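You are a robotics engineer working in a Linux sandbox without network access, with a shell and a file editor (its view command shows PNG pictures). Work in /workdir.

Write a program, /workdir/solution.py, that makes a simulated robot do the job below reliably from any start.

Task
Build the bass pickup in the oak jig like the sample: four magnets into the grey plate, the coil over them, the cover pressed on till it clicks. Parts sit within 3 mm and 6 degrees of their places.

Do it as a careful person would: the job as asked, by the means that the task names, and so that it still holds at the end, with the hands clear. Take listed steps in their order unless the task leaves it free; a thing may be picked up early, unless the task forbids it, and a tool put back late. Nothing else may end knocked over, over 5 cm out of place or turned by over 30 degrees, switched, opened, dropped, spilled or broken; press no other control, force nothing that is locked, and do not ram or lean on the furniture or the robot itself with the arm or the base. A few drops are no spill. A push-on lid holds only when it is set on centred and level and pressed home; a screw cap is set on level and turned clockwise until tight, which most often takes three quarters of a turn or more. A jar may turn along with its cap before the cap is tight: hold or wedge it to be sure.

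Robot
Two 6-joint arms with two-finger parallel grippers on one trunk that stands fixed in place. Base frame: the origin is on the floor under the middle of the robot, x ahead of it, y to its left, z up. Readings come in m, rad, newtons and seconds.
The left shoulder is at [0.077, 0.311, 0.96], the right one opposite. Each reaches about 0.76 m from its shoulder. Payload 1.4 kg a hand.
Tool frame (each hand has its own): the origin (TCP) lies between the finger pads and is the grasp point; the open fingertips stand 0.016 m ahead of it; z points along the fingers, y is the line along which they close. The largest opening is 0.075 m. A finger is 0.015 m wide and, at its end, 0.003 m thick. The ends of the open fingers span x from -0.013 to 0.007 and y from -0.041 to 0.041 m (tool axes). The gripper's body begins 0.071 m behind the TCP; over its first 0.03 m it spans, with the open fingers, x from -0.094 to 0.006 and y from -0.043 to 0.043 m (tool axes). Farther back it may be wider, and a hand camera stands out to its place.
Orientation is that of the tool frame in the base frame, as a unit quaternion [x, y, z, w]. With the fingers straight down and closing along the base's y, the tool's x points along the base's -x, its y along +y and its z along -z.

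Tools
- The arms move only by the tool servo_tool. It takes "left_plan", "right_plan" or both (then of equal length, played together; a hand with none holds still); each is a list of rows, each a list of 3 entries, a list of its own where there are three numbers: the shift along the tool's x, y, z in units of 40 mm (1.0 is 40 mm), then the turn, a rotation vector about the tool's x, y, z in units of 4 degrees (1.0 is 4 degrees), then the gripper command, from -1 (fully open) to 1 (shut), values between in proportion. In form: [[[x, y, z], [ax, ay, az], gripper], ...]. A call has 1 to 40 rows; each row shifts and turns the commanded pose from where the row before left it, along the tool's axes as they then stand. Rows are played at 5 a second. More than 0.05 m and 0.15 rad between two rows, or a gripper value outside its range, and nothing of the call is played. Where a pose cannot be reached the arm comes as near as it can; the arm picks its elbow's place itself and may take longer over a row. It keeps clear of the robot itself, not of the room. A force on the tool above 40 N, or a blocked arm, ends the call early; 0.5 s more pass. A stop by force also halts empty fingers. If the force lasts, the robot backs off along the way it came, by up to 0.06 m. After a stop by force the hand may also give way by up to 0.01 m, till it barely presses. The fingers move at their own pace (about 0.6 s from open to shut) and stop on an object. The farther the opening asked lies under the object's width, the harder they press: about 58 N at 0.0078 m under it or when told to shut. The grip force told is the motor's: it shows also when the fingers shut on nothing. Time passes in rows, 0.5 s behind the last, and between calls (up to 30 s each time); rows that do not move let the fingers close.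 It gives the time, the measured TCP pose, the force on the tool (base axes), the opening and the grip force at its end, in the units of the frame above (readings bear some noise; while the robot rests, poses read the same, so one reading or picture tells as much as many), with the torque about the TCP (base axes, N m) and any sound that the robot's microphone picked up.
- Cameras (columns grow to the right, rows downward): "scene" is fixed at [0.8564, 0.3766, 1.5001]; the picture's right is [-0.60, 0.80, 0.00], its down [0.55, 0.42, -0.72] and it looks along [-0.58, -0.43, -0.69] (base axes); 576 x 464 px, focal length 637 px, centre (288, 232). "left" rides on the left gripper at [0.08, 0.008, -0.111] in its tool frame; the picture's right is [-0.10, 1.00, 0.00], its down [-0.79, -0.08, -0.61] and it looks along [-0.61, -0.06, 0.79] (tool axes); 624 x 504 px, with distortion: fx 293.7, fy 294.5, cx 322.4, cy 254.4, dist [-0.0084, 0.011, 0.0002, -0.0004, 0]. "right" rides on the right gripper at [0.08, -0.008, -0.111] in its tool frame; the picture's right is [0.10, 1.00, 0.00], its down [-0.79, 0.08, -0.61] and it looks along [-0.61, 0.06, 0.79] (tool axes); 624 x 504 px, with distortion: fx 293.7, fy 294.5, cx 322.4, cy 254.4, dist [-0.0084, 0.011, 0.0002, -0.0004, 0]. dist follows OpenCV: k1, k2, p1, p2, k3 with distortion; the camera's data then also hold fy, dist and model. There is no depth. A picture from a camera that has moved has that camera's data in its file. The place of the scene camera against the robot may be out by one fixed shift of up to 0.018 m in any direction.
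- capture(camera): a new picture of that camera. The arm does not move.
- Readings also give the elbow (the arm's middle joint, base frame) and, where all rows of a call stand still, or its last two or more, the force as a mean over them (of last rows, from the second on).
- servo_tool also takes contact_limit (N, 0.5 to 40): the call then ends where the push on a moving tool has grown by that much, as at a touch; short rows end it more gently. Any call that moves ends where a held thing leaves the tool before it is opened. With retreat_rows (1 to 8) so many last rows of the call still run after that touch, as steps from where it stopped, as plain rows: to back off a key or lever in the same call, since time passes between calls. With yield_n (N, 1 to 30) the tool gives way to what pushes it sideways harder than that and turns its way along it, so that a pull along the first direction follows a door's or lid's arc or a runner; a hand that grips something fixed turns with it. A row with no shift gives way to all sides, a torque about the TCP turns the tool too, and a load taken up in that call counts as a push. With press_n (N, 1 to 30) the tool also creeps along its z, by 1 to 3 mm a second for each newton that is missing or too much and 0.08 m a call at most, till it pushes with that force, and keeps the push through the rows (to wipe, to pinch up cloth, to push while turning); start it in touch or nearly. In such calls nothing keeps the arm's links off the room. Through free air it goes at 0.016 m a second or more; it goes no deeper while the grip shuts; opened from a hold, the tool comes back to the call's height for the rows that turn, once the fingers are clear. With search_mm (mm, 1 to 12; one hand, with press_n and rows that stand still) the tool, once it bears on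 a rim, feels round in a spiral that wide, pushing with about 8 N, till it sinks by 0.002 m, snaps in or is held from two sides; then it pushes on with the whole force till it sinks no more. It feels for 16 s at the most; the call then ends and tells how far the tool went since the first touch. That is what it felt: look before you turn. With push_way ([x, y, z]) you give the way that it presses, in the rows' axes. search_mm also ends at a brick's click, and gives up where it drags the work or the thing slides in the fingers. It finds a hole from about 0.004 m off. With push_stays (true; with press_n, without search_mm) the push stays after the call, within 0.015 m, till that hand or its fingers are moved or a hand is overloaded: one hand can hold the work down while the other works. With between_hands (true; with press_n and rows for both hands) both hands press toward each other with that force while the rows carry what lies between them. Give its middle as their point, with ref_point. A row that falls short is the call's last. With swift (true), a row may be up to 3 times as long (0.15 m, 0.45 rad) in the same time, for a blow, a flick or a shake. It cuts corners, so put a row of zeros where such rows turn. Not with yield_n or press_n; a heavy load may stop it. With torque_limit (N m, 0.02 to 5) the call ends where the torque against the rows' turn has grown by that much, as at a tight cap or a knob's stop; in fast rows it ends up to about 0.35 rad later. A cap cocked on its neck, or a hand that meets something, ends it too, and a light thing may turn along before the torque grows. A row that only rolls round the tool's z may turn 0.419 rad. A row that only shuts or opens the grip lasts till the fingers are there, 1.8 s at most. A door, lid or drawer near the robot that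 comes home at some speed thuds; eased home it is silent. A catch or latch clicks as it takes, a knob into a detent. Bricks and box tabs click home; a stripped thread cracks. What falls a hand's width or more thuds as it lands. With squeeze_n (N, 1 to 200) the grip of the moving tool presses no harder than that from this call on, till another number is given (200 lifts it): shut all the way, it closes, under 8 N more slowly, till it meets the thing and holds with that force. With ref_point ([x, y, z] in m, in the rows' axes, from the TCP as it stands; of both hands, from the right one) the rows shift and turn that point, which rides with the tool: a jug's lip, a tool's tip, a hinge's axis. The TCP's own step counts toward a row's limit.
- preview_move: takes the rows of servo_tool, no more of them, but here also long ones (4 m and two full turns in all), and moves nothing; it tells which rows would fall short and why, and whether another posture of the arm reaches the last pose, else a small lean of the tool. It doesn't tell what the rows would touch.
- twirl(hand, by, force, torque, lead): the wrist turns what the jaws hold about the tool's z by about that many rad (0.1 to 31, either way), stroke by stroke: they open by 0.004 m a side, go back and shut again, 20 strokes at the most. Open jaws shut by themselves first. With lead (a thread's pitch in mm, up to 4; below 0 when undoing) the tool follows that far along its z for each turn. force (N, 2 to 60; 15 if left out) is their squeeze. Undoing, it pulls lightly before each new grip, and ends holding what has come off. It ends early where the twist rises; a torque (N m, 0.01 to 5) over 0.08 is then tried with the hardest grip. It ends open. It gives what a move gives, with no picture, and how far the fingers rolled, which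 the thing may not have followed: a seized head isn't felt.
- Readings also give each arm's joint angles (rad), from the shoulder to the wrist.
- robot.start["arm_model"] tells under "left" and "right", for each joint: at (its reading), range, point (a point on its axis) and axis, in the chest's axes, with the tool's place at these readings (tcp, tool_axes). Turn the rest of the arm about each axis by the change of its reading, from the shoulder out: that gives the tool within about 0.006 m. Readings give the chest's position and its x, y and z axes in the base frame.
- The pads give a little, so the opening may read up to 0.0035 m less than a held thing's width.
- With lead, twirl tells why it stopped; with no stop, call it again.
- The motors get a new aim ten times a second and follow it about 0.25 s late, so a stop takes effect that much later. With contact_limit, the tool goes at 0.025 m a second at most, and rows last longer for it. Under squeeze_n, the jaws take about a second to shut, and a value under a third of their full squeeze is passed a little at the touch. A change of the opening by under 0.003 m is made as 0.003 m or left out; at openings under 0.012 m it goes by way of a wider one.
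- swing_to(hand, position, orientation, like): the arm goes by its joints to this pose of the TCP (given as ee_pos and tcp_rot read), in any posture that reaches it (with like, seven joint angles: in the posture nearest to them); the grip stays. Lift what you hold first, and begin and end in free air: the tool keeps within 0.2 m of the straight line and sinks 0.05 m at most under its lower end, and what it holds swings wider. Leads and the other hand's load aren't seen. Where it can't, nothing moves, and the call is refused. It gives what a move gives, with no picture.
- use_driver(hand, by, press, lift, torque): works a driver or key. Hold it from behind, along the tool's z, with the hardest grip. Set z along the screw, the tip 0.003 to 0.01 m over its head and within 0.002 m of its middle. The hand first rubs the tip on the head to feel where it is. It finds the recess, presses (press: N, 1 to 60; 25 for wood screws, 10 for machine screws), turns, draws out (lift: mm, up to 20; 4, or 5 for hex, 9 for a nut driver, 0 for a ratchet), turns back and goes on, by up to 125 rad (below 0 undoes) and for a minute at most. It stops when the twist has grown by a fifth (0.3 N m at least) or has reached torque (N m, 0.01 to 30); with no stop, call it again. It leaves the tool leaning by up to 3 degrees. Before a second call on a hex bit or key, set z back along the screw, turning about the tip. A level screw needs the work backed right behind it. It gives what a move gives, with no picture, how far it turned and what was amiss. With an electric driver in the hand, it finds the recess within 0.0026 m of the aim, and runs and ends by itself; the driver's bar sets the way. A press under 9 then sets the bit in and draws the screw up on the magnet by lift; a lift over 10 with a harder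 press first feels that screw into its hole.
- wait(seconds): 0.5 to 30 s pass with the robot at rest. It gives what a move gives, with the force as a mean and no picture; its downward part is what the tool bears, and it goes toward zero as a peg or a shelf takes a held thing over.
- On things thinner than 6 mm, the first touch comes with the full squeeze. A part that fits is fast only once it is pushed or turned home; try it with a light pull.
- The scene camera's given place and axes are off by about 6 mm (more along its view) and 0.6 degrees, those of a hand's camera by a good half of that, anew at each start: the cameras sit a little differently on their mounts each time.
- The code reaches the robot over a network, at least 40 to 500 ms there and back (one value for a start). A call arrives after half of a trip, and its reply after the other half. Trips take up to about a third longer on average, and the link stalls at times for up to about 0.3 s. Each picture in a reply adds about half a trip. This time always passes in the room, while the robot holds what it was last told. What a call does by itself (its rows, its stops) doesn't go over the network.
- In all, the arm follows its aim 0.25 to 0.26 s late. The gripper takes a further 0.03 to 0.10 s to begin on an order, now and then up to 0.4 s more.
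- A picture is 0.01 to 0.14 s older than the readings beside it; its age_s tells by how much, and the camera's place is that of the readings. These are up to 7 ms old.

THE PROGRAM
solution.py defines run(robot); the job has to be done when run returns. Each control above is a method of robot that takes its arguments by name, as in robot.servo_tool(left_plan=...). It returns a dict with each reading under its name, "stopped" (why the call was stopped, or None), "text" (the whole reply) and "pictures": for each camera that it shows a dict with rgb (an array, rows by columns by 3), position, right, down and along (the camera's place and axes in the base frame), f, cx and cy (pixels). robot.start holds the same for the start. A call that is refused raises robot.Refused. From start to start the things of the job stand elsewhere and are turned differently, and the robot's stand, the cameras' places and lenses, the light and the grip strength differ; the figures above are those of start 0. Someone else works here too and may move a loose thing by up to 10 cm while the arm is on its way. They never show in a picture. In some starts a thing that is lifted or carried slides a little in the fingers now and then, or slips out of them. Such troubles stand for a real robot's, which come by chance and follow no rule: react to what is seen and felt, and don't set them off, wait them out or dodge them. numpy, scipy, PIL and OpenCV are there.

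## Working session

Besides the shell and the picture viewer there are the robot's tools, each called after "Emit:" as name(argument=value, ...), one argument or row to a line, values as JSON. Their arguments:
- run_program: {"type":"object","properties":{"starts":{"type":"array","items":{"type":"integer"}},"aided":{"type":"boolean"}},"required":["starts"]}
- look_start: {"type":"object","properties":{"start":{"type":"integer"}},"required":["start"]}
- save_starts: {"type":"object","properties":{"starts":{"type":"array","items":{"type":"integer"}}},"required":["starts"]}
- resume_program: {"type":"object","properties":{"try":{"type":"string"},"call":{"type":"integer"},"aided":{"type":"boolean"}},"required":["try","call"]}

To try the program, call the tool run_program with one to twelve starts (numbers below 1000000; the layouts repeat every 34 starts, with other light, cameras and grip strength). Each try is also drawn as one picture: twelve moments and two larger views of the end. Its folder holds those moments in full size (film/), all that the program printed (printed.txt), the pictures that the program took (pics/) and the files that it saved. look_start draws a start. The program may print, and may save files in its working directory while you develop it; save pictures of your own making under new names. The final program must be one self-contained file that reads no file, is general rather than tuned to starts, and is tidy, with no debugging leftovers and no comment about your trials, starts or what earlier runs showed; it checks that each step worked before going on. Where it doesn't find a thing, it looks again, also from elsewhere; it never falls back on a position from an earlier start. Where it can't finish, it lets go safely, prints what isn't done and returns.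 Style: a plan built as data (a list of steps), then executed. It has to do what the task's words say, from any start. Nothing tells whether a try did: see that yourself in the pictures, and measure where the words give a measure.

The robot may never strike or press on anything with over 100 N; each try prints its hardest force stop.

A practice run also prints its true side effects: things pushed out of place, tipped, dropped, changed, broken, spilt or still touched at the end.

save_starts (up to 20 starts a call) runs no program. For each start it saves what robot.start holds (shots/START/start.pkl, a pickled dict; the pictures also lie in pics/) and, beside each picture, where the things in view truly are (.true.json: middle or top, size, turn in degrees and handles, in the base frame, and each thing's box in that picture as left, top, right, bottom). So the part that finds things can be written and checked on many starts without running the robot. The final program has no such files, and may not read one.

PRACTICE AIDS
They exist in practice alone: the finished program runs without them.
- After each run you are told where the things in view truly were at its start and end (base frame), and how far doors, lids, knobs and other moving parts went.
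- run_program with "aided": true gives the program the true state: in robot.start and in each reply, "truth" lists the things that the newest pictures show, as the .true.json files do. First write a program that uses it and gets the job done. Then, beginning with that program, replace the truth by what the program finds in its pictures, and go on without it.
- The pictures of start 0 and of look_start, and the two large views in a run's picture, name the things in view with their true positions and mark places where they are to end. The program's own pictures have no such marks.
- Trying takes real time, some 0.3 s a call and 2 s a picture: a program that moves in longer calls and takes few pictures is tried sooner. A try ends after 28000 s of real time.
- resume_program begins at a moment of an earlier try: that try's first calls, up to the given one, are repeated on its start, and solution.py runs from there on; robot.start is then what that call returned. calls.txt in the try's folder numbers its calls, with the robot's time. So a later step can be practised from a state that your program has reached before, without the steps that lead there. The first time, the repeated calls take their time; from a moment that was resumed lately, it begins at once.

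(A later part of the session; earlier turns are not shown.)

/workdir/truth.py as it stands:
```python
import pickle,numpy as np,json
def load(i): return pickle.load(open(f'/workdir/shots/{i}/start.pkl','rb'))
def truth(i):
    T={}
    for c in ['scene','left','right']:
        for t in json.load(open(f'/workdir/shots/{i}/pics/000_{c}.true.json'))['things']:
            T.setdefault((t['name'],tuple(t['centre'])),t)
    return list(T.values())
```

View /workdir/view/m1.png

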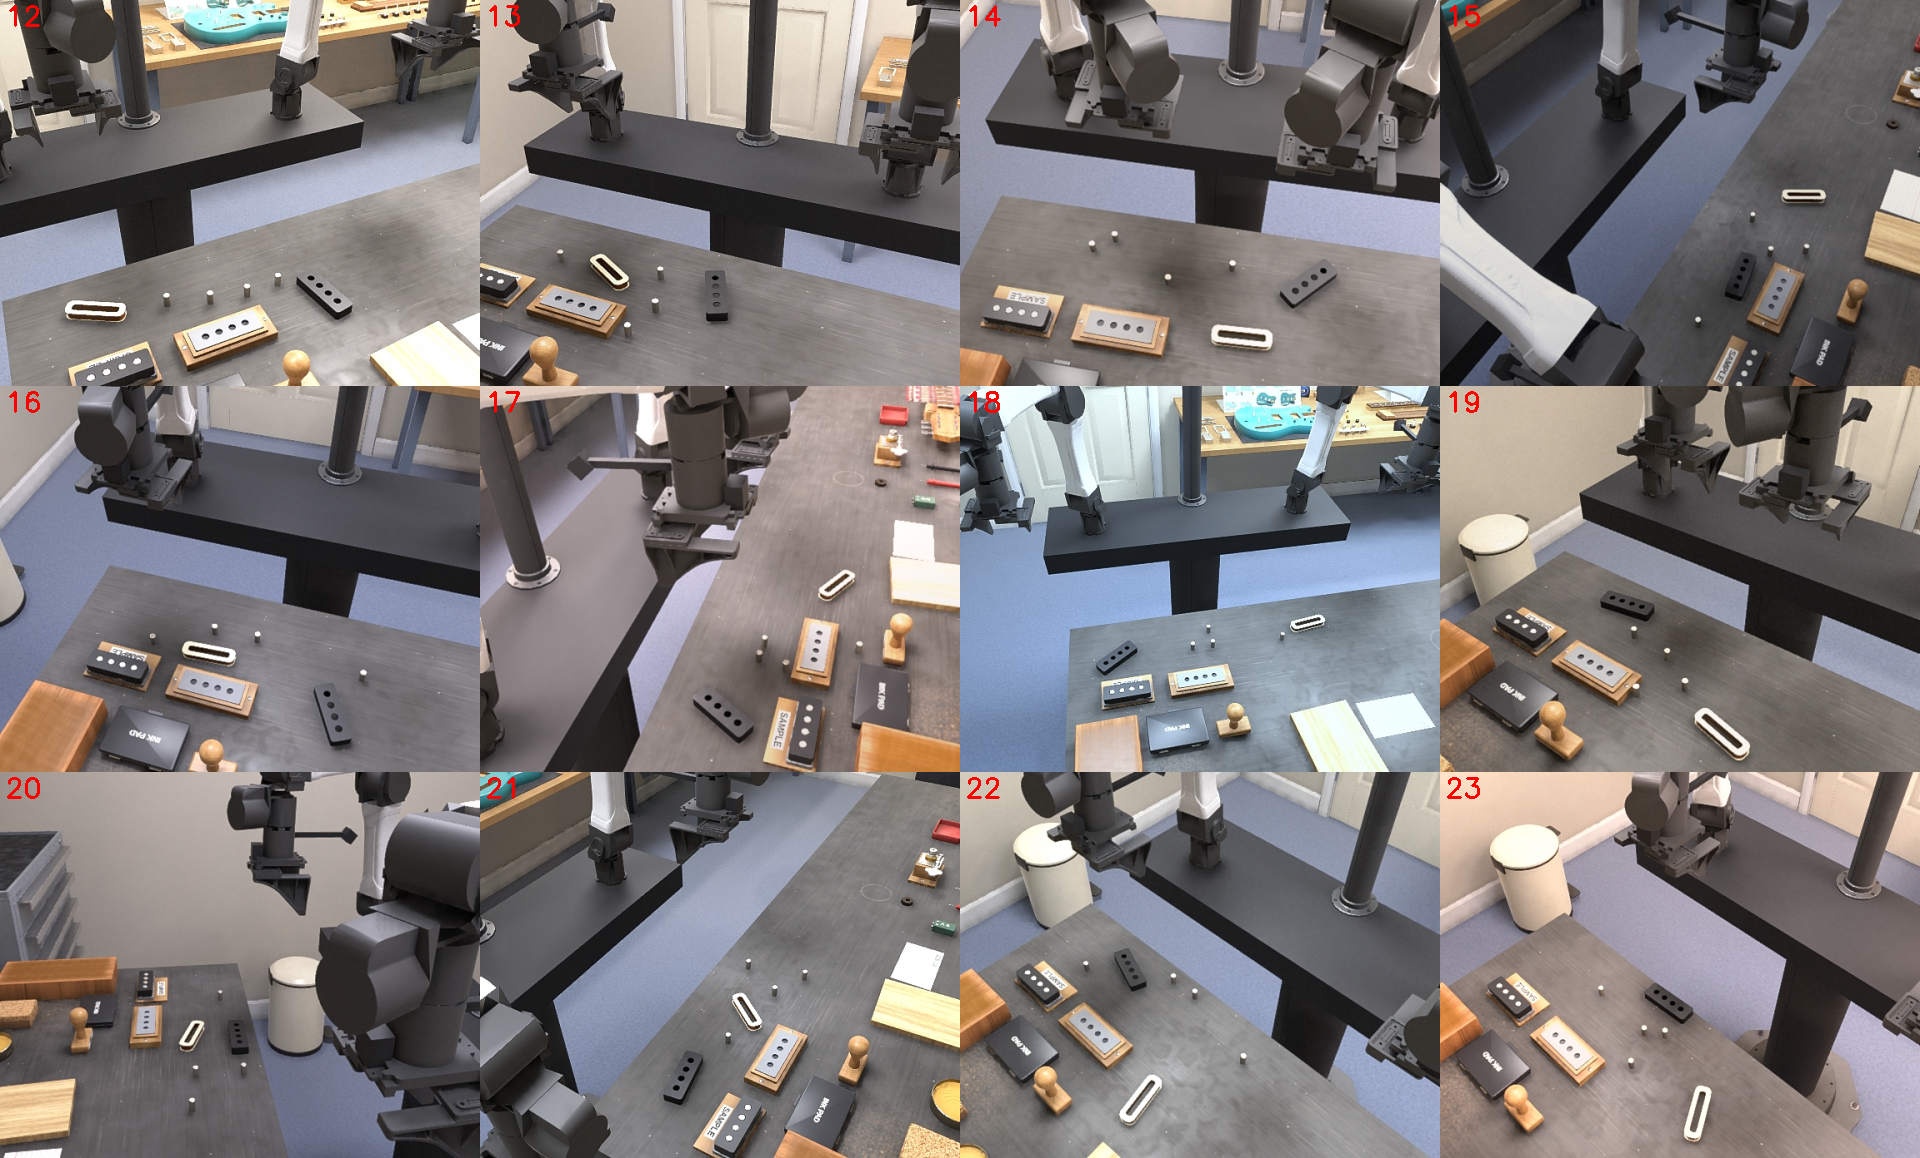

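```bash
cd /workdir; python3 - <<'E'
from truth import *
import cv2
tiles=[]
for i in range(34):
    T=truth(i)
    im=np.full((250,320,3),255,np.uint8)
    P=lambda x,y:(int(160-y*400),int(250-(x-0.15)*400))
    for t in T:
        if 'size' not in t: continue
        c=np.array(t['centre'][:2]);a=np.radians(t['yaw']);u=np.array([np.cos(a),np.sin(a)]);v=np.array([-u[1],u[0]])
        pts=[P(*(c+u*sx*t['size'][0]/2+v*sy*t['size'][1]/2)) for sx,sy in[(1,1),(1,-1),(-1,-1),(-1,1)]]
        col={'rod magnet':(0,0,255),'copper coil':(0,140,255),'black pickup cover':(0,0,0),'grey bobbin plate':(255,0,0)}.get(t['name'],(160,160,160))
        cv2.polylines(im,[np.array(pts)],True,col,2)
    for y in(.3,-.3): cv2.drawMarker(im,P(.16,y),(0,150,0))
    cv2.putText(im,str(i),(5,20),0,0.7,(0,0,255),2);cv2.rectangle(im,(0,0),(319,249),(0,0,0))
    tiles.append(im)
    pl=[t for t in T if 'plate' in t['name']]
    if i>=18: print(i,[(p['centre'],p['yaw']) for p in pl],len([t for t in T if t['name']=='rod magnet']), load(i)['right_tcp_rot'])
while len(tiles)<36: tiles.append(tiles[0]*0)
cv2.imwrite('view/lay.png',np.vstack([np.hstack(tiles[j*6:j*6+6]) for j in range(6)]))
E
```

```text
18 [] 4 [0.004, 1.0, -0.01, -0.002]
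19 [([0.485, -0.1, 0.817], -90.0)] 4 [-0.003, 1.0, -0.007, 0.0]
20 [([0.585, -0.1, 0.817], -90.0)] 4 [-0.002, 1.0, 0.006, -0.002]
21 [([0.585, 0.05, 0.817], -90.0)] 4 [-0.001, 1.0, 0.004, 0.01]
22 [([0.485, -0.15, 0.817], -90.0)] 4 [0.0, 1.0, 0.006, 0.004]
23 [([0.585, -0.15, 0.817], -90.0)] 4 [-0.002, 1.0, 0.007, 0.003]
24 [([0.535, -0.1, 0.817], -90.0)] 4 [0.0, 1.0, 0.009, 0.005]
25 [([0.435, 0.05, 0.817], -90.0)] 4 [-0.005, 1.0, -0.006, 0.004]
26 [([0.535, 0.05, 0.817], -90.0)] 4 [-0.001, 1.0, -0.006, 0.004]
27 [([0.485, 0.05, 0.817], -90.0)] 4 [-0.001, 1.0, -0.006, 0.002]
28 [([0.435, -0.1, 0.817], -90.0)] 4 [-0.002, 1.0, 0.011, 0.002]
29 [([0.485, 0.05, 0.817], -90.0)] 4 [-0.002, 1.0, 0.009, 0.0]
30 [([0.585, -0.05, 0.817], -90.0)] 4 [-0.003, 1.0, -0.002, 0.005]
31 [([0.435, -0.05, 0.817], -90.0)] 4 [-0.002, 1.0, 0.006, 0.001]
32 [([0.485, -0.15, 0.817], -90.0)] 4 [-0.001, 1.0, 0.009, 0.004]
33 [([0.485, -0.1, 0.817], -90.0)] 4 [0.0, 1.0, 0.003, 0.016]
```

View /workdir/view/lay.png

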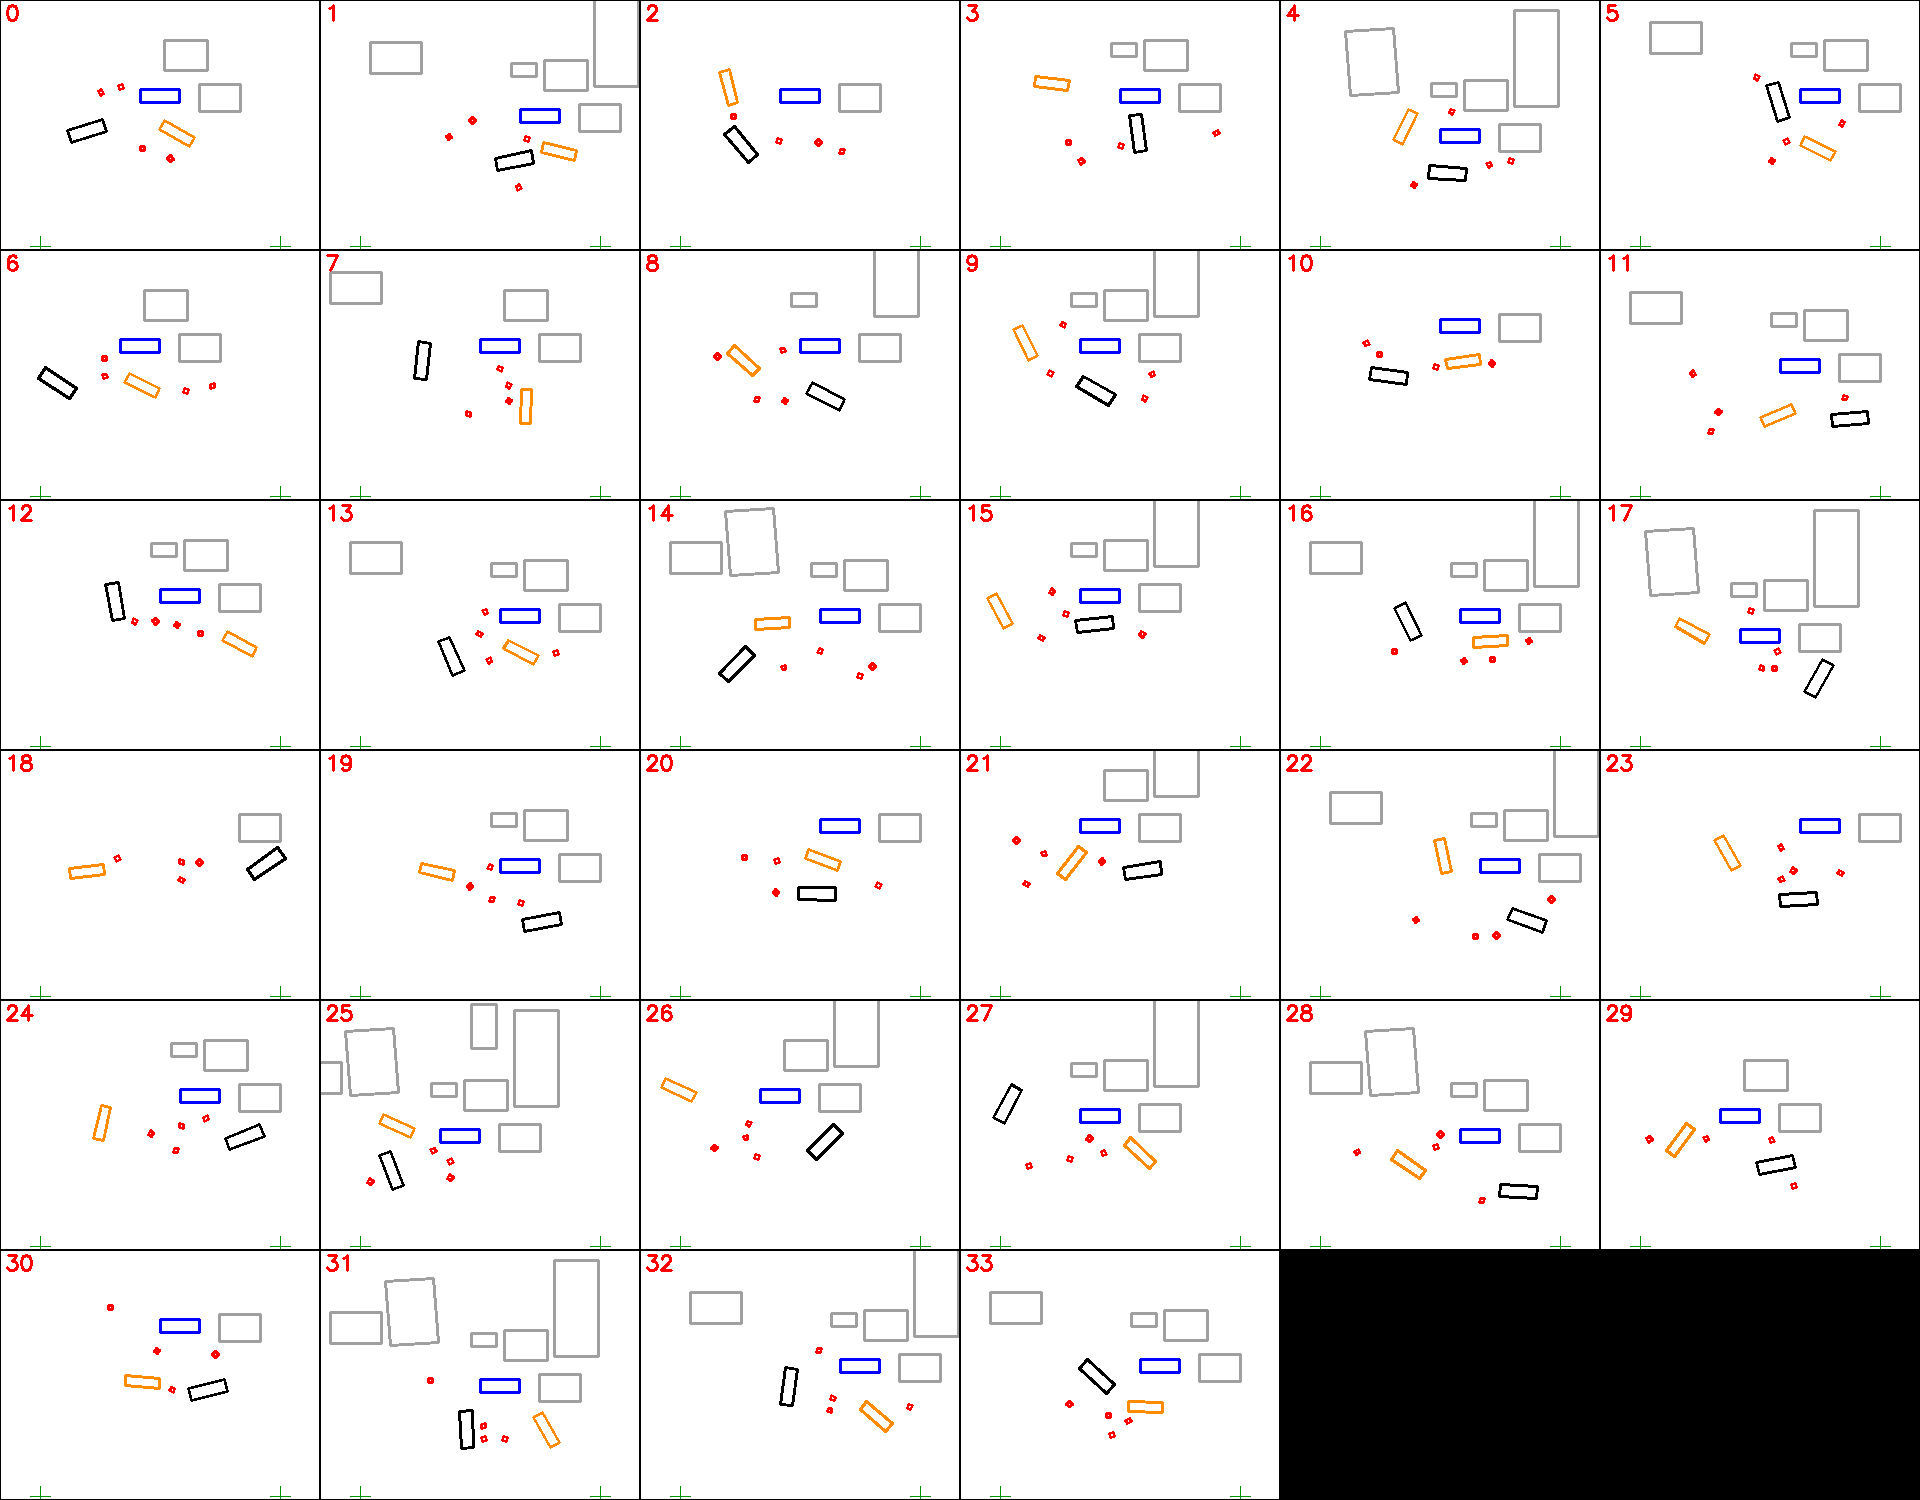

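```bash
cd /workdir; cat > solution.py <<'E'
import numpy as np, pickle, cv2
from scipy.spatial.transform import Rotation as Rot
np.set_printoptions(precision=4,suppress=True,linewidth=200)
def down(yaw,pitch=0.):
    return Rot.from_euler('z',yaw).as_matrix()@Rot.from_euler('y',pitch).as_matrix()@np.diag([-1.,1,-1])
LOG=[]
class Arm:
    def __init__(s,robot,h):
        s.r=robot;s.h=h;s.take(robot.start);s.cp=s.p.copy();s.cR=s.R.copy();s.g=-1.
    def take(s,r):
        s.last=r;s.p=np.array(r[s.h+'_ee_pos']);s.R=Rot.from_quat(r[s.h+'_tcp_rot']).as_matrix()
    def cmd(s,p,R,g=None,step=0.03,hold=0,**kw):
        if g is not None: s.g=g
        rv=Rot.from_matrix(s.cR.T@R).as_rotvec();d=p-s.cp
        n=int(max(1,np.ceil(np.linalg.norm(d)/step),np.ceil(np.linalg.norm(rv)/0.12)))
        rows=[];Rk=s.cR
        for k in range(n):
            rows.append([(Rk.T@d/n/0.04).tolist(),(np.degrees(rv/n)/4).tolist(),s.g]);Rk=Rk@Rot.from_rotvec(rv/n).as_matrix()
        rows+=[[[0,0,0],[0,0,0],s.g]]*hold
        r=s.r.servo_tool(**{s.h+'_plan':rows},**kw);s.cp=p.copy();s.cR=R.copy();s.take(r)
        print('t %.1f'%r['time'],'cmd',s.cp,'err mm',np.round((s.p-s.cp)*1000,1),'rot',np.round(np.degrees(Rot.from_matrix(s.R@s.cR.T).as_rotvec()),2),'F',r[s.h+'_force'],r['stopped'],list(r.get('pictures',{}).keys()))
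        return r
    def snap(s,name,cam=None):
        r=s.r.capture(camera=cam or s.h);LOG.append((name,s.last,r));return r
def run(robot):
    T=robot.start['truth'];print(T)
    if isinstance(T,dict): T=T.get('things',T)
    a=Arm(robot,'right')
    r=a.cmd(np.array([.535,0,.95]),down(0));print(r['text']);print(r.keys())
    r=a.snap('plate95');print(r['text']);print(r.keys())
    a.cmd(a.cp,a.cR);a.cmd(a.cp,a.cR)
    for ax in range(3):
        for sg in (1,-1):
            for k in range(6):
                a.cmd(a.cp+np.eye(3)[ax]*0.001*sg,a.cR)
    a.cmd(np.array([.535,0,.88]),down(0));a.snap('plate88')
    a.cmd(np.array([.535,0,.86]),down(0));a.snap('plate86')
    a.cmd(np.array([.535,0,.86]),down(0),g=1,hold=3);a.snap('plate86shut');a.snap('scene','scene')
    a.cmd(np.array([.535,0,.90]),down(0),g=-1)
    a.cmd(np.array([.53,-.15,.90]),down(0));a.cmd(np.array([.53,-.15,.865]),down(0));a.snap('sample')
    a.cmd(np.array([.53,-.15,.90]),down(0))
    a.cmd(np.array([.442,-.042,.90]),down(0));a.cmd(np.array([.442,-.042,.85]),down(0));a.snap('coil')
    a.cmd(np.array([.442,-.042,.90]),down(0))
    a.cmd(np.array([.447,.182,.90]),down(0));a.cmd(np.array([.447,.182,.85]),down(0));a.snap('cover')
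    a.cmd(np.array([.447,.182,.90]),down(0))
    a.cmd(np.array([.403,.044,.90]),down(0));a.cmd(np.array([.403,.044,.85]),down(0));a.snap('mag')
    a.cmd(np.array([.403,.044,.95]),down(0))
    pickle.dump(LOG,open('log.pkl','wb'))
E
```

```text
(no output)
```

Emit:
run_program(
  starts=[0],
  aided=true,
)

```text
start 0: the program ran to its end; ended at 61 s after 64 calls; force stops 0; side effects: none; picture: runs/003_start0/film.png
truly, at the start (base frame, m): copper coil middle [0.442, -0.042, 0.806], turned 60.0 degrees; rod magnet middle [0.544, 0.148, 0.81], turned -148.0 degrees; rod magnet middle [0.378, -0.026, 0.81], turned 38.0 degrees; rod magnet middle [0.403, 0.044, 0.81], turned -91.0 degrees; rod magnet middle [0.557, 0.098, 0.81], turned -76.0 degrees; black pickup cover middle [0.447, 0.182, 0.808], turned -73.0 degrees; mounted sample pickup middle [0.53, -0.15, 0.814], turned -90.0 degrees; grey bobbin plate middle [0.535, 0.0, 0.817], turned -90.0 degrees; ink pad lid middle [0.635, -0.065, 0.814], turned to -0.0 degrees (shut 0.0, open 115.0); black ink pad middle [0.637, -0.065, 0.806], turned -90.0 degrees
truly, at the end (base frame, m): copper coil middle [0.442, -0.042, 0.806], turned 60.0 degrees; rod magnet middle [0.544, 0.148, 0.81], turned -148.0 degrees; rod magnet middle [0.378, -0.026, 0.81], turned 38.0 degrees; rod magnet middle [0.403, 0.044, 0.81], turned -91.0 degrees; rod magnet middle [0.557, 0.098, 0.81], turned -76.0 degrees; black pickup cover middle [0.447, 0.182, 0.808], turned -73.0 degrees; grey bobbin plate middle [0.535, 0.0, 0.817], turned -90.0 degrees; mounted sample pickup middle [0.53, -0.15, 0.814], turned -90.0 degrees; ink pad lid middle [0.635, -0.065, 0.814], turned to -0.0 degrees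 (shut 0.0, open 115.0)
truly, parts that move: ink pad lid turns from 0 (shut) to 115 (open) degrees: -0 at the start, -0 to -0 on the way, -0 at the end
[ 0.8  -0.34  0.  ] F [-0.1, 0.0, -1.3] None []
t 31.6 cmd [0.535 0.    0.955] err mm [-173.9 -109.4   49.9] rot [ 0.92 -0.34  0.  ] F [1.6, 2.6, 0.9] None []
t 32.6 cmd [0.535 0.    0.954] err mm [-174.  -109.3   50.9] rot [ 0.92 -0.46  0.  ] F [3.0, 2.3, 0.8] None []
t 33.5 cmd [0.535 0.    0.953] err mm [-174.1 -109.4   51.6] rot [ 0.92 -0.34  0.  ] F [4.0, 2.3, 1.7] None []
t 34.4 cmd [0.535 0.    0.952] err mm [-175.4 -109.9   50.7] rot [0.69 0.   0.  ] F [4.3, 2.2, 2.4] None []
t 35.3 cmd [0.535 0.    0.951] err mm [-176.3 -110.4   50. ] rot [0.46 0.34 0.  ] F [5.8, 3.0, 2.8] None []
t 36.2 cmd [0.535 0.    0.95 ] err mm [-176.3 -110.4   48.7] rot [0.34 0.34 0.  ] F [5.6, 3.8, 2.2] None []
t 37.5 cmd [0.535 0.    0.88 ] err mm [-175.3 -108.7   50.5] rot [ 0.8  -0.34  0.  ] F [5.2, 3.7, 1.9] None []
t 38.8 cmd [0.535 0.    0.86 ] err mm [-173.8 -108.    54.9] rot [ 1.26 -1.03 -0.11] F [1.8, 2.7, 3.0] None []
t 41.0 cmd [0.535 0.    0.86 ] err mm [-173.5 -107.9   54.9] rot [ 1.26 -1.15 -0.11] F [1.0, 1.5, 0.9] None []
t 42.7 cmd [0.535 0.    0.9  ] err mm [-176.3 -110.1   44.1] rot [ 0.57  0.11 -0.11] F [0.7, 1.8, -3.5] None []
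t 44.6 cmd [ 0.53 -0.15  0.9 ] err mm [-175.7 -110.9   45.9] rot [ 0.46  0.   -0.11] F [5.3, 1.5, 1.0] None []
t 45.8 cmd [ 0.53  -0.15   0.865] err mm [-172.7 -110.2   54.2] rot [ 0.69 -1.49 -0.23] F [-0.9, 1.5, 2.2] None []
t 47.2 cmd [ 0.53 -0.15  0.9 ] err mm [-177.  -111.3   41.5] rot [ 0.46  0.23 -0.11] F [-0.1, 0.3, -3.2] None []
t 48.9 cmd [ 0.442 -0.042  0.9  ] err mm [-173.9 -110.7   49.2] rot [0.8  0.11 0.11] F [3.0, 1.5, 1.6] None []
t 50.0 cmd [ 0.442 -0.042  0.85 ] err mm [-172.7 -108.3   55.2] rot [ 1.49 -1.03  0.11] F [0.4, -1.0, 3.0] None []
t 51.4 cmd [ 0.442 -0.042  0.9  ] err mm [-174.2 -110.1   45.1] rot [0.8  0.23 0.11] F [-0.6, -1.4, -3.1] None []
t 53.7 cmd [0.447 0.182 0.9  ] err mm [-176.1 -110.9   57.4] rot [ 1.72 -0.46  0.11] F [-8.3, -11.3, -5.8] None []
t 54.9 cmd [0.447 0.182 0.85 ] err mm [-175.  -108.8   59.9] rot [ 1.72 -0.46  0.11] F [3.2, 3.1, 3.6] None []
t 56.3 cmd [0.447 0.182 0.9  ] err mm [-176.8 -111.3   55. ] rot [ 1.49 -0.34  0.11] F [-0.8, -3.6, -1.8] None []
t 58.0 cmd [0.403 0.044 0.9  ] err mm [-178.2 -107.3   50.1] rot [0.57 0.23 0.  ] F [4.3, 7.1, 2.0] None []
t 59.1 cmd [0.403 0.044 0.85 ] err mm [-174.9 -106.6   57. ] rot [ 1.6  -0.8  -0.11] F [-0.6, 0.6, 3.2] None []
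t 61.0 cmd [0.403 0.044 0.95 ] err mm [-175.7 -109.6   44.7] rot [0.46 0.23 0.  ] F [-1.2, -1.3, -4.7] None []
```

```bash
cd /workdir; ls runs/003_start0 runs/003_start0/*/; head -c 6000 runs/003_start0/printed.txt | tail -c 4500; head -8 runs/003_start0/calls.txt
```

```text
runs/003_start0:
calls.txt
film
film.png
log.pkl
pics
printed.txt
solution.py

runs/003_start0/film/:
00_0s.png
01_5s.png
02_11s.png
03_16s.png
04_22s.png
05_27s.png
06_38s.png
07_42s.png
08_47s.png
09_54s.png
10_59s.png
11_61s.png

runs/003_start0/pics/:
000_left.json
000_left.png
000_right.json
000_right.png
000_scene.json
000_scene.png
002_right.json
002_right.png
048_right.json
048_right.png
051_right.json
051_right.png
053_right.json
053_right.png
054_scene.json
054_scene.png
058_right.json
058_right.png
063_right.json
063_right.png
068_right.json
068_right.png
073_right.json
073_right.png

t 1.3 cmd [0.535 0.    0.95 ] err mm [-174.  -113.4   57.8] rot [ 1.15 -0.92  0.11] F [-9.9, -5.7, -6.1] None []
time: 1.3
left_ee_pos: [0.2597, 0.4668, 1.0246]
left_tcp_rot: [-0.004, 1.0, 0.011, -0.001]
left_force: [0.2, 0.3, 0.0]
left_ft_torque: [0.0, 0.03, -0.01]
left_opening: 0.075
left_gripper_force: 0.1
left_joint angles: [-0.59, 0.091, 0.0, 1.553, 1.487, 1.59, -0.583]
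left_elbow: [0.0971, 0.325, 1.2231]
right_ee_pos: [0.361, -0.1134, 1.0078]
right_tcp_rot: [-0.001, 1.0, 0.01, 0.008]
right_force: [-9.9, -5.7, -6.1]
right_ft_torque: [0.02, -0.09, 0.03]
right_opening: 0.075
right_gripper_force: 0.1
right_joint angles: [0.492, 0.473, 0.0, 1.122, 1.522, 1.56, 0.489]
right_elbow: [0.1839, -0.2339, 1.1948]
right hand out of reach, approached as far as the arm can: row 3 (row 3: joint 4 at its end (1 is at the shoulder); short by 0.01 m and 0.0 rad)
right joints allow a turn about the tool's z of: [1.571, -0.349]
chest position: [-0.0002, -0.0, 0.9602]
chest axes: [[1.0, 0.0, 0.0], [0.0, 1.0, 0.0], [0.0, 0.0, 1.0]]
dict_keys(['stopped', 'text', 'time', 'left_ee_pos', 'left_tcp_rot', 'left_force', 'left_ft_torque', 'left_opening', 'left_gripper_force', 'left_joint angles', 'left_elbow', 'right_ee_pos', 'right_tcp_rot', 'right_force', 'right_ft_torque', 'right_opening', 'right_gripper_force', 'right_joint angles', 'right_elbow', 'right hand out of reach, approached as far as the arm can', "right joints allow a turn about the tool's z of", 'chest position', 'chest axes', 'truth', 'pictures'])
taken
dict_keys(['stopped', 'text', 'taken', 'truth', 'pictures'])
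t 2.5 cmd [0.535 0.    0.95 ] err mm [-173.6 -113.2   57.7] rot [ 1.15 -0.92  0.11] F [-5.1, -4.6, -3.8] None []
t 3.4 cmd [0.535 0.    0.95 ] err mm [-173.6 -113.1   57.7] rot [ 1.15 -0.92  0.11] F [-5.4, -4.5, -3.9] None []
t 4.3 cmd [0.536 0.    0.95 ] err mm [-174.6 -113.    57.8] rot [ 1.15 -0.92  0.11] F [-5.1, -3.5, -3.4] None []
t 5.2 cmd [0.537 0.    0.95 ] err mm [-174.7 -112.5   57.5] rot [ 1.15 -0.92  0.11] F [-5.2, -3.3, -3.4] None []
t 6.1 cmd [0.538 0.    0.95 ] err mm [-174.7 -112.1   56.9] rot [ 1.15 -0.92  0.11] F [-5.3, -3.2, -3.2] None []
t 7.0 cmd [0.539 0.    0.95 ] err mm [-175.3 -111.9   56.8] rot [ 1.15 -1.03  0.23] F [-2.8, -2.0, -1.8] None []
t 7.9 cmd [0.54 0.   0.95] err mm [-176.1 -112.    56.4] rot [ 1.15 -0.92  0.11] F [-5.9, -3.0, -2.8] None []
t 8.8 cmd [0.541 0.    0.95 ] err mm [-175.9 -112.6   56.3] rot [ 1.15 -0.8   0.  ] F [-10.3, -5.5, -6.8] None []
t 9.8 cmd [0.54 0.   0.95] err mm [-174.1 -111.8   56.6] rot [ 1.15 -1.03  0.  ] F [1.5, 1.6, 1.2] None []
t 10.7 cmd [0.539 0.    0.95 ] err mm [-173.8 -110.8   56.7] rot [ 1.26 -1.03  0.23] F [5.0, 1.4, 3.7] None []
t 11.6 cmd [0.538 0.    0.95 ] err mm [-173.  -111.1   56.5] rot [ 1.26 -1.03  0.23] F [1.0, -0.8, 1.5] None []
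t 12.5 cmd [0.537 0.    0.95 ] err mm [-172.1 -111.    56.6] rot [ 1.26 -1.03  0.23] F [1.9, 0.7, 1.0] None []
t 13.4 cmd [0.536 0.    0.95 ] err mm [-172.  -111.4   55.7] rot [ 1.15 -0.8   0.23] F [3.7, 1.1, 2.7] None []
t 14.3 cmd [0.535 0.    0.95 ] err mm [-172.4 -111.4   54.4] rot [ 0.92 -0.46  0.23] F [5.1, 1.3, 2.1] None []
t 15.2 cmd [0.535 0.001 0.95 ] err mm [-172.5 -112.4   54.2] rot [ 0.92 -0.46  0.23] F [0.0, -1.0, -0.4] None []
t 16.1 cmd [0.535 0.002 0.95 ] err mm [-173.  -112.6   54.2] rot [ 0.92 -0.34  0.23] F [-1.7, -2.6, -1.8] None []
t 17.1 cmd [0.535 0.003 0.95 ] err mm [-173.6 -112.6   54.3] rot [ 0.92 -0.34  0.34] F [-0.3, -0.9, -0.7] None []
t 18.0 cmd [0.535 0.004 0.95 ] err mm [-173.7 -113.3   54.4] rot [ 0.92 -0.34  0.23] F [3.9, 0.0, 1.0] None []
t 18.9 cmd [0.535 0.005 0.95 ] err mm [-174.2 -113.3   54.3] rot [ 0.92 -0.34  0.23] F [-3.4, -3.2, -3.0] None []
t 19.8 cmd [0.535 0.006 0.95 ] err mm [-174.5 -113.7   54.4] rot [ 0.92 -0.34  0.23] F [1.5, -1.6, -0.3] None []
t 20.7 cmd [0.535 0.005 0.95 ] err mm [-174.7 -112.4   54.3] rot [ 0.92 -0.34  0.23] F [-2.5, -1.2, -3.3] None []
t 21.6 cmd [0.535 0.004 0.95 ] err mm [-174.2 -112.    54.5] rot [ 0.92 -0.46  0.11] F [2.8, 2.2, 0.7] None []
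t 22.5 cmd [0.535 0.003 0.95 ] err mm [-174.  -111.    54.5] rot [ 1.03 -0.46  0.11] F [5.9, 3.2, 2.1] None []
t 23.4 cmd [0.535 0.002 0.95 ] err mm [-174.  -110.5   54.5] rot [ 0.92 -0.46  0.  ] F [2.1, 0.2, 0.7] None []
t 24.4 cmd [0.535 0.001 0.95 ] err mm [-174.2 -109.2   54.5] rot [ 0.92 -0.46  0.11] F [1.2, 1.1, 0.3] None []
t 25.3 cmd [0.535 0.    0.95 ] err mm [-173.6 -109.1   54.4] rot [ 0.92 -0.46  0.  ] F [-0.8, 1.1, 0.3] None []
t 261 1.3 s servo_tool
2 1.5 s capture
3 2.5 s servo_tool
4 3.4 s servo_tool
5 4.3 s servo_tool
6 5.2 s servo_tool
7 6.1 s servo_tool
8 7.0 s servo_tool
```

```bash
cd /workdir; cat > kin.py <<'E'
import numpy as np
from scipy.spatial.transform import Rotation as Rot
def rotm(v): return Rot.from_rotvec(v).as_matrix()
def rotv(R): return Rot.from_matrix(R).as_rotvec()
def down(yaw,pitch=0.):
    return Rot.from_euler('z',yaw).as_matrix()@Rot.from_euler('y',pitch).as_matrix()@np.diag([-1.,1,-1])
J=[0,1,3,4,5,6]
class Kin:
    def __init__(s,start,h):
        m=start['arm_model'][h];o=np.array(start['chest position'])
        s.at=np.array(m['at'])[J];s.lim=np.array(m['range'])[J];s.pt=np.array(m['point'])[J]+o
        s.ax=np.array(m['axis'])[J];s.ax/=np.linalg.norm(s.ax,axis=1)[:,None]
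        s.p0=np.array(m['tcp'])+o;s.R0=Rot.from_matrix(np.array(m['tool_axes']).T).as_matrix()
    def fk(s,q,jac=False):
        R=np.eye(3);t=np.zeros(3);A=[];P=[]
        for a,p,d in zip(s.ax,s.pt,q-s.at):
            A.append(R@a);P.append(R@p+t)
            Rj=rotm(a*d);t=t+R@(p-Rj@p);R=R@Rj
        p=R@s.p0+t;Rt=R@s.R0
        if not jac: return p,Rt
        A=np.array(A);P=np.array(P)
        return p,Rt,np.vstack([np.cross(A,p-P).T,A.T])
    def ik(s,p,R,q=None):
        q=s.at.copy() if q is None else q.copy()
        for _ in range(60):
            pp,RR,Jc=s.fk(q,True);e=np.r_[p-pp,rotv(R@RR.T)]
            if np.abs(e).max()<1e-7: break
            d=np.linalg.solve(Jc.T@Jc+1e-6*np.eye(6),Jc.T@e);q+=d*min(1,0.4/np.abs(d).max())
        return q,np.abs(e).max()
    def margin(s,q): return np.minimum(q-s.lim[:,0],s.lim[:,1]-q)
E
python3 - <<'E'
from kin import *;from truth import *
np.set_printoptions(precision=3,suppress=True,linewidth=200)
s=load(0);k=Kin(s,'right')
for n,r,c in pickle.load(open('runs/003_start0/log.pkl','rb')):
    q=np.array(r['right_joint angles'])[J];p,R=k.fk(q)
    print(n,(p-r['right_ee_pos'])*1000,np.degrees(rotv(R@Rot.from_quat(r['right_tcp_rot']).as_matrix().T)))
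for yaw in (0,90):
  print('yaw',yaw)
  for z in (.81,.85,.9,.95,1.0):
    out=[]
    for x,y in[(.28,-.3),(.3,-.2),(.3,0),(.43,-.15),(.43,0.05),(.585,-.15),(.585,.05),(.5,.15),(.55,.2),(.5,.3)]:
        q,e=k.ik(np.array([x,y,z]),down(np.radians(yaw)));m=k.margin(q)
        out.append('%5.2f(j%d)'%(m.min(),m.argmin()+1) if e<1e-4 else '   --    ')
    print(z,*out)
E
```

```text
plate95 [-0.027  0.319  0.553] [ 0.064 -0.033  0.066]
plate88 [-0.251  0.29   0.519] [0.089 0.013 0.005]
plate86 [-0.302  0.389  0.179] [-0.011  0.047  0.124]
plate86shut [-0.12   0.147  0.821] [0.072 0.011 0.068]
scene [-0.12   0.147  0.821] [0.072 0.011 0.068]
sample [-0.103  0.229 -0.023] [-0.007 -0.023  0.065]
coil [-0.128 -0.287  0.235] [-0.011  0.063 -0.102]
cover [-0.528  0.575  0.446] [ 0.075 -0.027  0.011]
mag [-0.602  0.014  0.462] [-0.007  0.043  0.124]
yaw 0
0.81  0.73(j3)  0.89(j3)  0.67(j4)  0.60(j4)    --        --        --        --        --        --    
0.85  0.76(j4)  0.73(j4)  0.54(j4)  0.47(j4)    --        --        --        --        --        --    
0.9  0.54(j4)  0.53(j4)  0.37(j4)  0.29(j4)    --        --        --        --        --        --    
0.95  0.34(j4)  0.33(j4)  0.18(j4)  0.09(j4)    --        --        --        --        --        --    
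1.0  0.14(j4)  0.13(j4) -0.04(j4) -0.17(j4)    --        --        --        --        --        --    
yaw 90
0.81  0.57(j3)  0.80(j3)  0.66(j4)  0.66(j4)    --        --        --        --        --        --    
0.85  0.65(j3)  0.75(j4)  0.53(j4)  0.53(j4)    --        --        --        --        --        --    
0.9  0.54(j4)  0.54(j4)  0.35(j4)  0.36(j4)    --        --        --        --        --        --    
0.95  0.32(j4)  0.34(j4)  0.16(j4)  0.17(j4)    --        --        --        --        --        --    
1.0  0.12(j4)  0.14(j4) -0.07(j4) -0.06(j4)    --        --        --        --        --        --    
```

```bash
cd /workdir; python3 - <<'E'
from kin import *;from truth import *
np.set_printoptions(precision=2,suppress=True,linewidth=220)
s=load(0);K={h:Kin(s,h) for h in('left','right')}
def ikb(k,p,R):
    best=None
    for q7 in(0,):
        q0=k.at.copy()
        d=p[:2]-k.pt[0,:2];q0[0]=np.arctan2(d[1],d[0])*k.ax[0,2];q0[1]=1.0;q0[2]=1.5;q0[3]=.8
        q,e=k.ik(p,R,q0)
        q[5]=(q[5]+np.pi)%(2*np.pi)-np.pi
    return q,e
# lean>0: fingers lean toward tool +x (camera on top)
for x,y in[(.435,-.1),(.435,.05),(.485,-.15),(.485,.05),(.535,-.15),(.535,-.05),(.535,0),(.535,.05),(.585,-.15),(.585,-.1),(.585,-.05),(.585,.05)]:
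  print(x,y)
  for h in K:
    for yaw in(90,-90):
        out=[]
        for lean in range(-50,51,10):
            R=down(np.radians(yaw))@rotm([0,np.radians(lean),0])
            q,e=ikb(K[h],np.array([x,y,.84]),R);m=K[h].margin(q)
            out.append('%3d:%5.2f(j%d)e%.1f'%(lean,m.min(),m.argmin()+1,q[2]) if e<1e-4 and m.min()>-.1 else '')
        if any(out): print('   ',h,yaw,*[o for o in out if o])
E
```

```text
0.435 -0.1
    left -90 -50: 0.90(j5)e1.5 -40: 1.00(j4)e1.2 -30: 0.71(j4)e1.0 -20: 0.33(j4)e0.5
    right 90 -50: 0.70(j5)e1.8 -40: 0.88(j5)e1.8 -30: 0.85(j4)e1.7 -20: 0.74(j4)e1.6 -10: 0.62(j4)e1.5   0: 0.48(j4)e1.3  10: 0.33(j4)e1.1  20: 0.15(j4)e0.9  30:-0.08(j4)e0.7
    right -90 -20:-0.06(j6)e1.3 -10: 0.02(j6)e1.5   0: 0.09(j6)e1.6  10: 0.16(j6)e1.7  20: 0.21(j6)e1.8  30: 0.25(j6)e1.8  40: 0.28(j6)e1.9  50: 0.31(j6)e1.9
0.435 0.05
    left 90 -10:-0.08(j6)e1.3   0:-0.01(j6)e1.4  10: 0.04(j6)e1.6  20: 0.08(j6)e1.7  30: 0.11(j6)e1.8  40: 0.13(j6)e1.9  50: 0.12(j6)e1.9
    left -90 -50: 0.75(j5)e1.8 -40: 0.92(j5)e1.7 -30: 0.87(j4)e1.6 -20: 0.71(j4)e1.4 -10: 0.55(j4)e1.3   0: 0.37(j4)e1.1  10: 0.16(j4)e0.8
    right 90 -50: 0.85(j5)e1.6 -40: 0.99(j5)e1.4 -30: 0.81(j4)e1.2 -20: 0.56(j4)e1.0 -10: 0.25(j4)e0.6
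0.485 -0.15
    left -90 -50: 0.81(j3)e0.8
    right 90 -50: 0.67(j5)e1.6 -40: 0.72(j6)e1.5 -30: 0.68(j4)e1.4 -20: 0.60(j4)e1.4 -10: 0.52(j4)e1.3   0: 0.41(j4)e1.2  10: 0.29(j4)e1.0  20: 0.13(j4)e0.8  30:-0.10(j4)e0.5
    right -90 -30: 0.00(j6)e1.0 -20: 0.10(j6)e1.2 -10: 0.18(j6)e1.3   0: 0.24(j6)e1.4  10: 0.31(j6)e1.5  20: 0.36(j6)e1.5  30: 0.41(j6)e1.5  40: 0.46(j6)e1.6  50: 0.51(j6)e1.6
0.485 0.05
    left 90 -20:-0.10(j6)e0.5 -10:-0.02(j6)e0.9   0: 0.04(j6)e1.1  10: 0.09(j6)e1.3  20: 0.13(j6)e1.4  30: 0.15(j6)e1.5  40: 0.16(j6)e1.6  50: 0.16(j6)e1.6
    left -90 -50: 0.73(j5)e1.5 -40: 0.87(j4)e1.4 -30: 0.71(j4)e1.3 -20: 0.55(j4)e1.1 -10: 0.37(j4)e0.9   0: 0.11(j4)e0.5
    right 90 -50: 0.82(j5)e1.3 -40: 0.86(j4)e1.1 -30: 0.60(j4)e0.8
    right -90  10:-0.10(j6)e0.8  20:-0.07(j6)e1.1  30:-0.07(j6)e1.3  40:-0.08(j6)e1.4
0.535 -0.15
    right 90 -50: 0.62(j4)e1.2 -40: 0.56(j4)e1.1 -30: 0.50(j4)e1.1 -20: 0.41(j4)e1.0 -10: 0.30(j4)e0.8   0: 0.15(j4)e0.6
    right -90 -20: 0.03(j4)e0.6 -10: 0.20(j4)e0.8   0: 0.27(j6)e1.0  10: 0.32(j6)e1.1  20: 0.37(j6)e1.1  30: 0.42(j6)e1.2  40: 0.46(j6)e1.2  50: 0.51(j6)e1.2
0.535 -0.05
    left 90  20:-0.02(j6)e0.4  40:-0.03(j6)e1.0
    left -90 -50: 0.79(j5)e0.9 -40: 0.47(j3)e0.5
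    right 90 -50: 0.72(j5)e1.2 -40: 0.66(j4)e1.0 -30: 0.48(j4)e0.8 -20: 0.23(j4)e0.5
    right -90   0: 0.08(j6)e0.5  10: 0.13(j6)e0.8  20: 0.16(j6)e1.0  30: 0.19(j6)e1.1  40: 0.20(j6)e1.2  50: 0.19(j6)e1.3
0.535 0
    left 90  10: 0.04(j6)e0.5  50: 0.05(j6)e1.2
    left -90 -50: 0.75(j5)e1.1 -40: 0.65(j4)e0.8 -30: 0.35(j4)e0.5
    right 90 -50: 0.75(j5)e1.1 -40: 0.65(j4)e0.8 -30: 0.35(j4)e0.5
    right -90  10: 0.04(j6)e0.5  20: 0.06(j6)e0.8  30: 0.08(j6)e1.0  40: 0.08(j6)e1.1  50: 0.05(j6)e1.2
0.535 0.05
    left 90   0: 0.08(j6)e0.5  10: 0.13(j6)e0.8  20: 0.16(j6)e1.0  40: 0.20(j6)e1.2
    left -90 -50: 0.72(j5)e1.2 -40: 0.66(j4)e1.0 -30: 0.48(j4)e0.8 -20: 0.23(j4)e0.5
    right 90 -50: 0.79(j5)e0.9 -40: 0.47(j3)e0.5
    right -90  20:-0.02(j6)e0.4  30:-0.02(j6)e0.8  40:-0.03(j6)e1.0  50:-0.08(j6)e1.2
0.585 -0.15
    right 90 -50: 0.32(j4)e0.6 -40: 0.22(j4)e0.4
    right -90  20: 0.15(j4)e0.4  30: 0.25(j4)e0.6  40: 0.31(j4)e0.6  50: 0.33(j4)e0.6
0.585 -0.1
    right 90 -50: 0.44(j4)e0.6
    right -90  30: 0.30(j4)e0.5  40: 0.34(j6)e0.7  50: 0.36(j6)e0.7
0.585 -0.05
    left 90  50:-0.04(j3)e-0.0
    right 90 -50: 0.48(j3)e0.5
    right -90  30: 0.20(j4)e0.3  40: 0.22(j6)e0.6  50: 0.22(j6)e0.8
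0.585 0.05
    left 90  30: 0.20(j4)e0.3
    left -90 -50: 0.48(j3)e0.5
    right -90  50:-0.04(j3)e-0.0
```

```bash
cd /workdir; python3 - <<'E'
from truth import *
import cv2
a=load(17)['pictures']['scene']['rgb'][0:260,80:380];b=load(20)['pictures']['scene']['rgb'][0:200,270:500];c=load(19)['pictures']['scene']['rgb'][0:220,170:560];d=load(4)['pictures']['scene']['rgb'][0:180,0:560]
f=lambda im,k:cv2.resize((255*(im/255.)**.7).astype(np.uint8)[:,:,::-1],None,fx=k,fy=k,interpolation=cv2.INTER_CUBIC)
W=np.zeros((1100,1700,3),np.uint8)
for im,(y,x) in((f(a,2.2),(0,0)),(f(b,2.8),(0,680)),(f(c,2.2),(590,0)),(f(d,1.5),(600,860))): W[y:y+im.shape[0],x:x+im.shape[1]]=im
cv2.imwrite('view/grip.png',W)
E
```

```text
(no output)
```

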